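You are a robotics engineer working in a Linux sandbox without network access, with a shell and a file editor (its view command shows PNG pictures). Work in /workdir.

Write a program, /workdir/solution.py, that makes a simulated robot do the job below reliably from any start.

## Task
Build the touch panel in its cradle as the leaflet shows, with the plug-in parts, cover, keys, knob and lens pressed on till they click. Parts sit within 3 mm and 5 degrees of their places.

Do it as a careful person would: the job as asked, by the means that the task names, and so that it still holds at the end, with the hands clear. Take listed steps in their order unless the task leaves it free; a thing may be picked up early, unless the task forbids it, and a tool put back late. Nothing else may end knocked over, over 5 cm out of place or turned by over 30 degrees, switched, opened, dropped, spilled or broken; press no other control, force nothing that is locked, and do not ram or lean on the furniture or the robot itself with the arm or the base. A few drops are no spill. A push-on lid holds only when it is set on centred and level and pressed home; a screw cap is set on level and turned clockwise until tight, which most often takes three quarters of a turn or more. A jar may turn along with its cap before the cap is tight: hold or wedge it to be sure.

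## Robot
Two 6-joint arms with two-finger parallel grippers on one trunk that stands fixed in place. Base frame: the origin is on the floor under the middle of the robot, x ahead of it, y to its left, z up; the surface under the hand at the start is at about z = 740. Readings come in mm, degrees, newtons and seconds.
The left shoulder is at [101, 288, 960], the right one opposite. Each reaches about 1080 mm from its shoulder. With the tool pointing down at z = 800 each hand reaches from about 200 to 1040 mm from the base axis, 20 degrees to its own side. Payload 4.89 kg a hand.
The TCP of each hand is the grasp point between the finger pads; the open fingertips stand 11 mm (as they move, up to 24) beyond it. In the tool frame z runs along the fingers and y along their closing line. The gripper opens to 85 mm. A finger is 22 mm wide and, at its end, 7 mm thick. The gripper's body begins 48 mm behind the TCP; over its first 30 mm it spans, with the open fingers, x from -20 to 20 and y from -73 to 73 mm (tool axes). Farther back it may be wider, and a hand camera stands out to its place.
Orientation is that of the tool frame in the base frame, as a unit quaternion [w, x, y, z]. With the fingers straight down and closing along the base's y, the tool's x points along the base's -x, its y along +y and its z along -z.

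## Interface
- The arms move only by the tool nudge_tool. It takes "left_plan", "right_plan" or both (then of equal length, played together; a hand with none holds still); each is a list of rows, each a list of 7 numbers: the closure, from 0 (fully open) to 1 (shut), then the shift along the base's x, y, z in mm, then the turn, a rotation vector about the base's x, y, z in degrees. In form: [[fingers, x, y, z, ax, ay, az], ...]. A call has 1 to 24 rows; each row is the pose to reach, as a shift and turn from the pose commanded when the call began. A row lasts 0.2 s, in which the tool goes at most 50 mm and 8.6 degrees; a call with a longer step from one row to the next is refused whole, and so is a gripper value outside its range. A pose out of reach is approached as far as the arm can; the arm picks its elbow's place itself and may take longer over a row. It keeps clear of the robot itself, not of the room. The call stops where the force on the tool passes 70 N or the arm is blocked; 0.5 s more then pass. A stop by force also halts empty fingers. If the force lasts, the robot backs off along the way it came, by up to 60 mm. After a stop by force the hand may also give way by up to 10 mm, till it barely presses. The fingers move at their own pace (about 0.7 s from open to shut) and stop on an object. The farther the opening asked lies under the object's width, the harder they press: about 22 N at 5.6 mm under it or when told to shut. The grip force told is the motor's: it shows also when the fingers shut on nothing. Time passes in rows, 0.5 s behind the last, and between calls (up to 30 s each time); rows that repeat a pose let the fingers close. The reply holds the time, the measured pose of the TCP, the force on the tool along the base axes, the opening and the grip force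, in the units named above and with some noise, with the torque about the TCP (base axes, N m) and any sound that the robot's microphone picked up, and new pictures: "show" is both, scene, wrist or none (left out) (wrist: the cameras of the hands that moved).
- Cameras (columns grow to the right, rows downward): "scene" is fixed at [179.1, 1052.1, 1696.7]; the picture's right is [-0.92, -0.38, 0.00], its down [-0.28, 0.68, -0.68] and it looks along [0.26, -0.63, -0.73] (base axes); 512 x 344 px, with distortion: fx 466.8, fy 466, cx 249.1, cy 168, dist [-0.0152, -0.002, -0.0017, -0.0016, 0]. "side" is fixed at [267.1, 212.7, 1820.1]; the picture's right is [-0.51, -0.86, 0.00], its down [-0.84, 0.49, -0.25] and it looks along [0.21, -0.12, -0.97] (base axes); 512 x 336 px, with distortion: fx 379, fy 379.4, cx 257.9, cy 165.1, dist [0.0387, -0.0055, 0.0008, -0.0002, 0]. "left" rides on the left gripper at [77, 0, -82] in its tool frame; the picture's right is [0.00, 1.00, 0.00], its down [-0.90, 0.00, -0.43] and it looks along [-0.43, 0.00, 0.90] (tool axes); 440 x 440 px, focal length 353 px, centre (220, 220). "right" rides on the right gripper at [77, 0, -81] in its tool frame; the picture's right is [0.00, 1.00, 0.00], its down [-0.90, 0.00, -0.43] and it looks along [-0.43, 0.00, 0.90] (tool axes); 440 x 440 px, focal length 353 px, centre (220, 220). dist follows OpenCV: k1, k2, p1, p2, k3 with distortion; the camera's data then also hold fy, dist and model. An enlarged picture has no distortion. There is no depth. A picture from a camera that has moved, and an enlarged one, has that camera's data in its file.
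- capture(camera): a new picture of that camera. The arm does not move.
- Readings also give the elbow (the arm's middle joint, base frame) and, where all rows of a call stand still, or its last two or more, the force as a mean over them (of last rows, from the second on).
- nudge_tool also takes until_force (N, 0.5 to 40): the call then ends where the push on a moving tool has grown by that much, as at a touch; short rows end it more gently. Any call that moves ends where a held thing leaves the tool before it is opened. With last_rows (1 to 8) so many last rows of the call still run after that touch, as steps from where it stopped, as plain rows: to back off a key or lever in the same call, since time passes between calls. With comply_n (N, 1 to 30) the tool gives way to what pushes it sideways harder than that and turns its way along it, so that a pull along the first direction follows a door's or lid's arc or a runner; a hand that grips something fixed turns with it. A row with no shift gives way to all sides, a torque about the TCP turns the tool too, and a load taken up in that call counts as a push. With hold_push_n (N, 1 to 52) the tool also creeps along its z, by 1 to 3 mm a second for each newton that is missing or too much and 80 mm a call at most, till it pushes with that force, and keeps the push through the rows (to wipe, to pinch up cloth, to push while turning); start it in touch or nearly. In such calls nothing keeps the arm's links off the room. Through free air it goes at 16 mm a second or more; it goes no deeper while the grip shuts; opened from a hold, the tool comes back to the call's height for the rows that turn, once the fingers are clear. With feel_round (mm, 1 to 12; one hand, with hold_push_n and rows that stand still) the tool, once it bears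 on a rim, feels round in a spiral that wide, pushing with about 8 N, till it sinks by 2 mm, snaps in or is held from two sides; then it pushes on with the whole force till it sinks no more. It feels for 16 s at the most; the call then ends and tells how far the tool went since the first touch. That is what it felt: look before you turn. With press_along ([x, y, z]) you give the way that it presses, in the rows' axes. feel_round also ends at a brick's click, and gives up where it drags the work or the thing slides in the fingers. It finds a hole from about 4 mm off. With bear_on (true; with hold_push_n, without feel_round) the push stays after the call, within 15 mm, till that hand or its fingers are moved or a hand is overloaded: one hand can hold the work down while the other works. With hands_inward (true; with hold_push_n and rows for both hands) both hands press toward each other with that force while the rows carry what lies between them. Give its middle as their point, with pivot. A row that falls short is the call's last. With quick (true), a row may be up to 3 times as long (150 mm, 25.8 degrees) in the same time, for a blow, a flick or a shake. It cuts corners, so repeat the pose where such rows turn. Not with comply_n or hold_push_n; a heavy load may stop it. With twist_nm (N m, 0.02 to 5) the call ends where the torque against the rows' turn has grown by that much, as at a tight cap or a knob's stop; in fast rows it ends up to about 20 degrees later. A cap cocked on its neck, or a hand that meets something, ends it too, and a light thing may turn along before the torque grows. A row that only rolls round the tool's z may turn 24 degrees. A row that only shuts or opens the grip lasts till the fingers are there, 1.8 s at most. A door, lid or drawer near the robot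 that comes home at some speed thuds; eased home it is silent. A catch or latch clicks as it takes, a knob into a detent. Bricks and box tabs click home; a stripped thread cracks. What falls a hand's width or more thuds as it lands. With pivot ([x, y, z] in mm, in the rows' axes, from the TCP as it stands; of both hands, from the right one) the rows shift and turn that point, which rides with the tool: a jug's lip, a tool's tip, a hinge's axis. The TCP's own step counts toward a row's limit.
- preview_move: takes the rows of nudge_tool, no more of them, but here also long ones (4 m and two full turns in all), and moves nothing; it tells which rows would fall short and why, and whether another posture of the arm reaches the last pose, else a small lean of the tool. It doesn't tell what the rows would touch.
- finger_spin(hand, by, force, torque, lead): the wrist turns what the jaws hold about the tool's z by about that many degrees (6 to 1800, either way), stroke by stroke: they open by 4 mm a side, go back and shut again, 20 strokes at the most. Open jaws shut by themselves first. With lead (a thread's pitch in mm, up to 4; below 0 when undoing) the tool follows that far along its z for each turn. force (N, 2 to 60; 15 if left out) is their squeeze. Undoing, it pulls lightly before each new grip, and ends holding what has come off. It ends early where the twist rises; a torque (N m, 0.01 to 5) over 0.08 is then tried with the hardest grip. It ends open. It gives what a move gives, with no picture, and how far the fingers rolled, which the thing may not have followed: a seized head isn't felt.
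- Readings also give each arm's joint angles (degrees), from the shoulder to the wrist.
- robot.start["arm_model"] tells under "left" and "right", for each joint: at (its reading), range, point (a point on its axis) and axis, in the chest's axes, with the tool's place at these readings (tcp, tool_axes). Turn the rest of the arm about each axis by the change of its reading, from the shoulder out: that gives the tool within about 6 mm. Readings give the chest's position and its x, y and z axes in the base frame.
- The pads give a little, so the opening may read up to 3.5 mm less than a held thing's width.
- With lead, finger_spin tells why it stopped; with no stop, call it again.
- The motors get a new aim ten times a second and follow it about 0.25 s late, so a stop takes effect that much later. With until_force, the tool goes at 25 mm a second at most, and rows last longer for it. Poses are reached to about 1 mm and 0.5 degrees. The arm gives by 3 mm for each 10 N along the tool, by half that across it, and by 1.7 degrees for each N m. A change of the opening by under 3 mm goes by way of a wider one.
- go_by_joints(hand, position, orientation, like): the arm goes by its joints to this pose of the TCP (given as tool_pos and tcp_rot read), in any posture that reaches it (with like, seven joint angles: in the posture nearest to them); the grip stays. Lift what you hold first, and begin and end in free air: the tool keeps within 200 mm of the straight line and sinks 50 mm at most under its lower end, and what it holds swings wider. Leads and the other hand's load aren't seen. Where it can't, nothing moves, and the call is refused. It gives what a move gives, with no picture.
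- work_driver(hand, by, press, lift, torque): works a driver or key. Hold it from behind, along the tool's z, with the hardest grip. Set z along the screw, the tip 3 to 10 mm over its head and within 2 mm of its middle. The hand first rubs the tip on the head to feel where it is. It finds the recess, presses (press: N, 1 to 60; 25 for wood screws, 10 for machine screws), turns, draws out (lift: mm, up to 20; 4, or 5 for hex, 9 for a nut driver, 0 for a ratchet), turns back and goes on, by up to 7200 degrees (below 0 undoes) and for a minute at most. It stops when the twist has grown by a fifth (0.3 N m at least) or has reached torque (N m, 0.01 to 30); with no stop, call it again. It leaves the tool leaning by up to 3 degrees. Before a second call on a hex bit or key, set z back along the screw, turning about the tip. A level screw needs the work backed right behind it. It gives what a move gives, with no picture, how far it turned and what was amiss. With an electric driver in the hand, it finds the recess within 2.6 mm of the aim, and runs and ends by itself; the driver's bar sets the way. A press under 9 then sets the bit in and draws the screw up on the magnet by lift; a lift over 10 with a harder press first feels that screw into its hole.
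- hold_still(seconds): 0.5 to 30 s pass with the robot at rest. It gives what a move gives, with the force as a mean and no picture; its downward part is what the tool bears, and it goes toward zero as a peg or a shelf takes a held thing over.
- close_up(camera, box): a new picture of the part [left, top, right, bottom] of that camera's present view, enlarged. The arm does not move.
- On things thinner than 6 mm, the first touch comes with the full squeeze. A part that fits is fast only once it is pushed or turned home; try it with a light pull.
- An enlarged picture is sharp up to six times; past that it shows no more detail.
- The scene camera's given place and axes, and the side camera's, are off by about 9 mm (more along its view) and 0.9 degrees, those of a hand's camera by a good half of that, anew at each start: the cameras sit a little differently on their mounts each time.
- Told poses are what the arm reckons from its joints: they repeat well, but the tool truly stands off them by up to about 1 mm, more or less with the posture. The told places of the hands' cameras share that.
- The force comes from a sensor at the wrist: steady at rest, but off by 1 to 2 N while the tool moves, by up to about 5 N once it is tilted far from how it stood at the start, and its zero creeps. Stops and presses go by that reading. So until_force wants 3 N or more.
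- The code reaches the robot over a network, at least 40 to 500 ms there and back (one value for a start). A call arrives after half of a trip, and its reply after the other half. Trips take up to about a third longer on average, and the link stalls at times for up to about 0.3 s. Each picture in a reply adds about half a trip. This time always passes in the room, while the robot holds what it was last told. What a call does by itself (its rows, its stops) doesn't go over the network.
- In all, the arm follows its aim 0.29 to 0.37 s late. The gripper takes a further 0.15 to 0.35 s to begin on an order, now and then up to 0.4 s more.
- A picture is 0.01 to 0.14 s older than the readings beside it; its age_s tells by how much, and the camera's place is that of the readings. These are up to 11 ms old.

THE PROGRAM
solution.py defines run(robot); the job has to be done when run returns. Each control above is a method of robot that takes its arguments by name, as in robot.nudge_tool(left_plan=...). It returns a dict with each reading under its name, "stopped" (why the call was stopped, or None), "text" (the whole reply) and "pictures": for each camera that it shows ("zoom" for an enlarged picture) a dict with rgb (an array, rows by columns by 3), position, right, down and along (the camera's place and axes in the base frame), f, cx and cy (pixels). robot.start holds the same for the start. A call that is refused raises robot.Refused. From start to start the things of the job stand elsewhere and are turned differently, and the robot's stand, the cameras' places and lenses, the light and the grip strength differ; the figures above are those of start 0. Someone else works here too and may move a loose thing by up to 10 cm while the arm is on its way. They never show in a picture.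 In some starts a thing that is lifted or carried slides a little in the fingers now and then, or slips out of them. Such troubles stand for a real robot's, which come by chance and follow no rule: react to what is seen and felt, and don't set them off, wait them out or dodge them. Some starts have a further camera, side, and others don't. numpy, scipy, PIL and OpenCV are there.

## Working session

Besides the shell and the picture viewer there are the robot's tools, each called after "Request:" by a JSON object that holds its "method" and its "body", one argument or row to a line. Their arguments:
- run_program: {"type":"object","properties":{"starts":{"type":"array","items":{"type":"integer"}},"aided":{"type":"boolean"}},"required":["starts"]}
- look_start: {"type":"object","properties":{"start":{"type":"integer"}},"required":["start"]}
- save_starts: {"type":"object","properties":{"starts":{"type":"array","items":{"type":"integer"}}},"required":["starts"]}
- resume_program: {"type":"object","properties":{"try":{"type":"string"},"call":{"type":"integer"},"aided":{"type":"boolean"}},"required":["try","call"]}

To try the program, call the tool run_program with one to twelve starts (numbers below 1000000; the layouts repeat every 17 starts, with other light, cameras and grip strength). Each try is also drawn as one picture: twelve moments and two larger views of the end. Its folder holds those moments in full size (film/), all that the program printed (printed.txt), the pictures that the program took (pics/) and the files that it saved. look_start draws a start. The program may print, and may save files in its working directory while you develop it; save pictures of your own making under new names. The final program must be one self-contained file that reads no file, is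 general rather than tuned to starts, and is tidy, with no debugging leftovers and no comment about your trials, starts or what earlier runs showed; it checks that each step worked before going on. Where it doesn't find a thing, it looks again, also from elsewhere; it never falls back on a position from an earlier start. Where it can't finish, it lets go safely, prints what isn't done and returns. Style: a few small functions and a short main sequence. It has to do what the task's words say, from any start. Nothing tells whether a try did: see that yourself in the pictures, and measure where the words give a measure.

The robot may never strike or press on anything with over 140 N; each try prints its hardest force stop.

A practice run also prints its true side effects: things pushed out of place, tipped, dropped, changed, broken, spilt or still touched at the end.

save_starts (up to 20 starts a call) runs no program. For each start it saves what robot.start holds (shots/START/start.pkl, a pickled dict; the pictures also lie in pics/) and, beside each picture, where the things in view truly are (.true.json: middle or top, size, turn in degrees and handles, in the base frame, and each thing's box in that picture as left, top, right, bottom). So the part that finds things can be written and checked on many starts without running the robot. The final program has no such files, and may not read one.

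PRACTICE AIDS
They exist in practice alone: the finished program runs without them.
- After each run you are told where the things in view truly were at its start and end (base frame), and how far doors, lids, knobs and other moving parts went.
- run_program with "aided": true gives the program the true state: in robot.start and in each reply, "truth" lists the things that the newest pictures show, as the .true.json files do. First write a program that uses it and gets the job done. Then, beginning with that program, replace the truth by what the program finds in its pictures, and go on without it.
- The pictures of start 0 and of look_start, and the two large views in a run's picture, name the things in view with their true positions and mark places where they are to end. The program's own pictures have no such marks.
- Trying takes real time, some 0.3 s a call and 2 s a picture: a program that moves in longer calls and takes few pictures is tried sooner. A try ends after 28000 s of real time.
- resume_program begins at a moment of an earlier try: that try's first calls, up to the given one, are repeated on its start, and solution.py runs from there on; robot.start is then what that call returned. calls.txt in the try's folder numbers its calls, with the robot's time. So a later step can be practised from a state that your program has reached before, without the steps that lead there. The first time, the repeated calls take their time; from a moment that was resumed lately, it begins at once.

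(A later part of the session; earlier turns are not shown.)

View /workdir/view/slips.png

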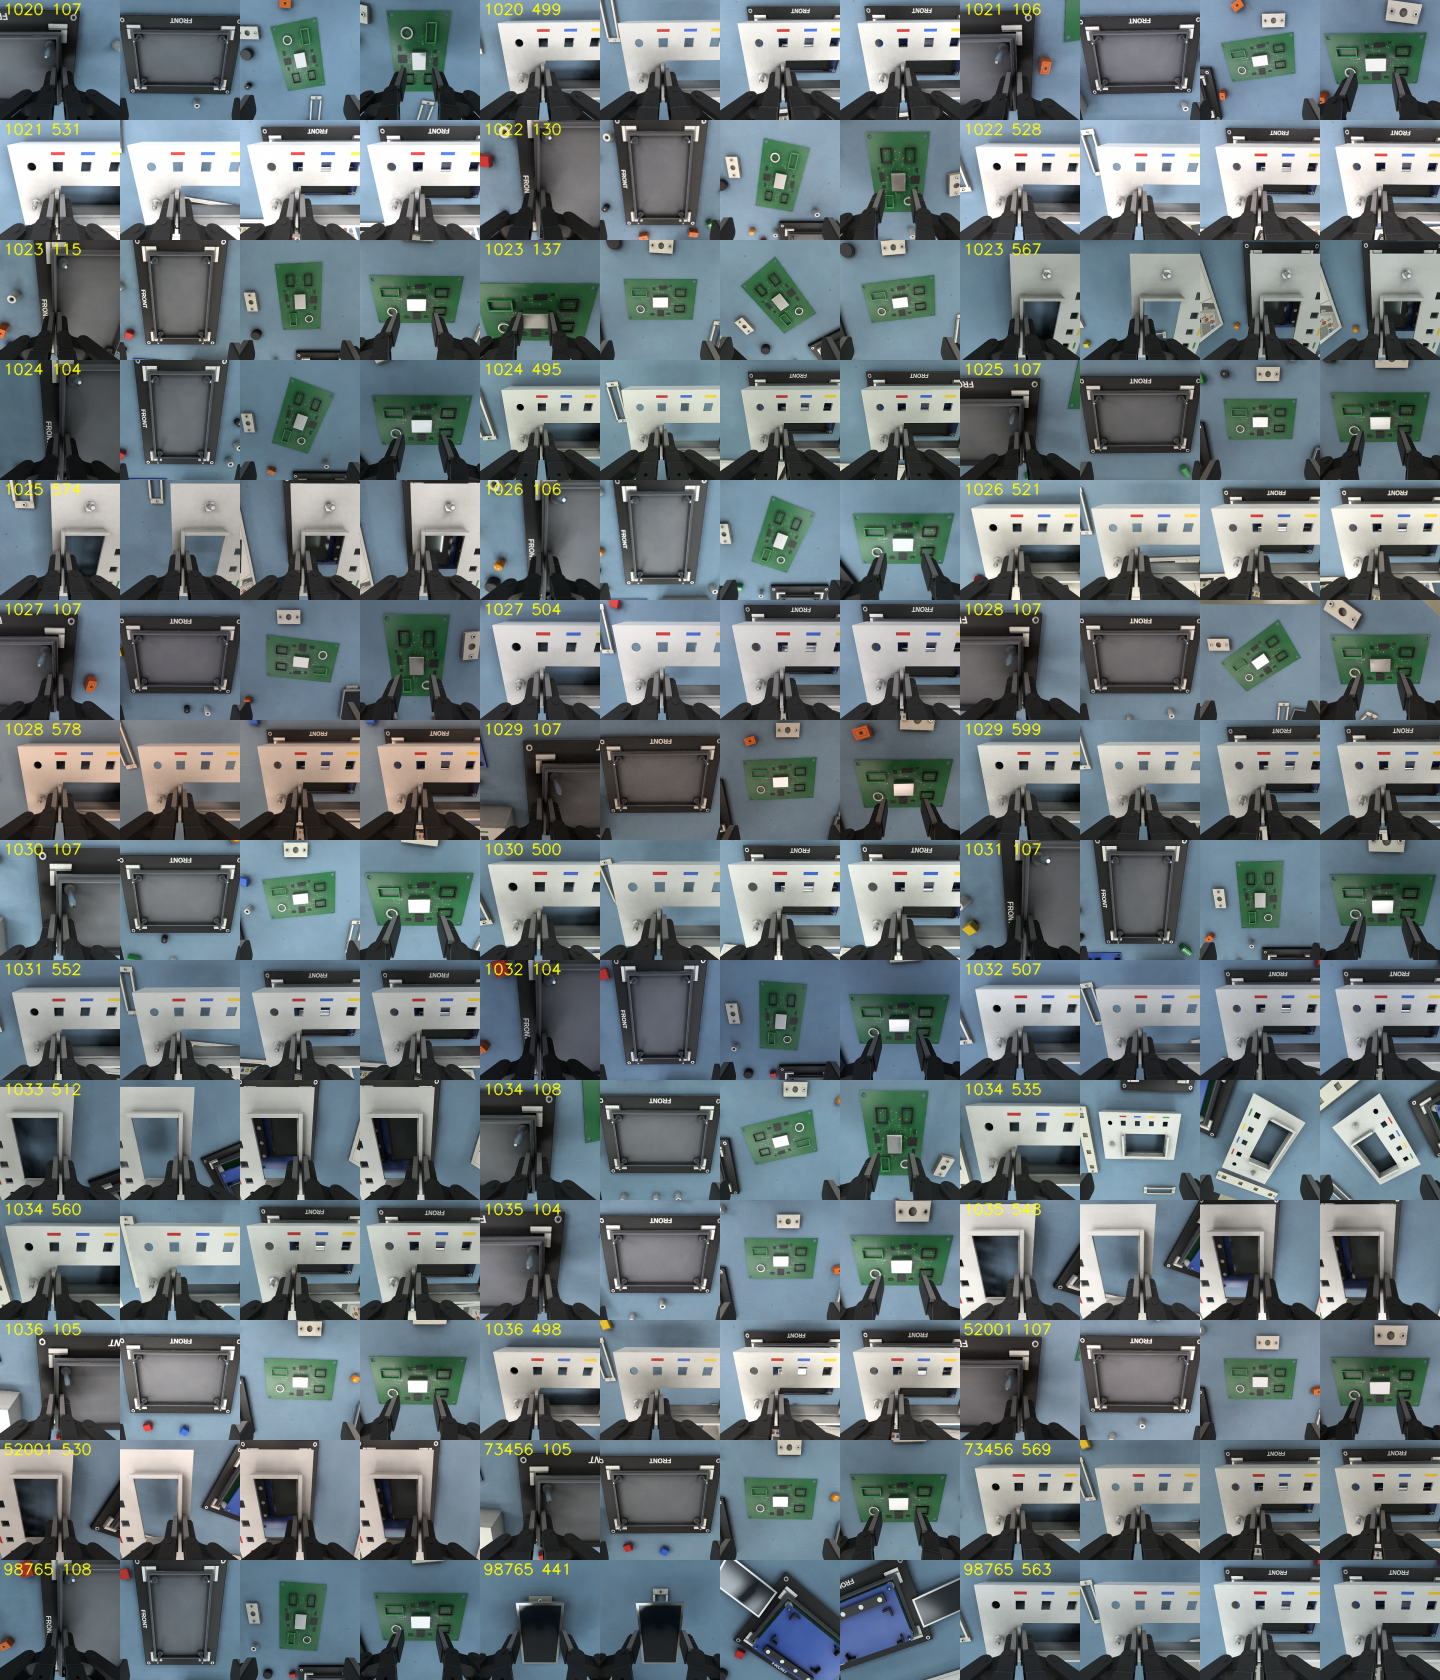

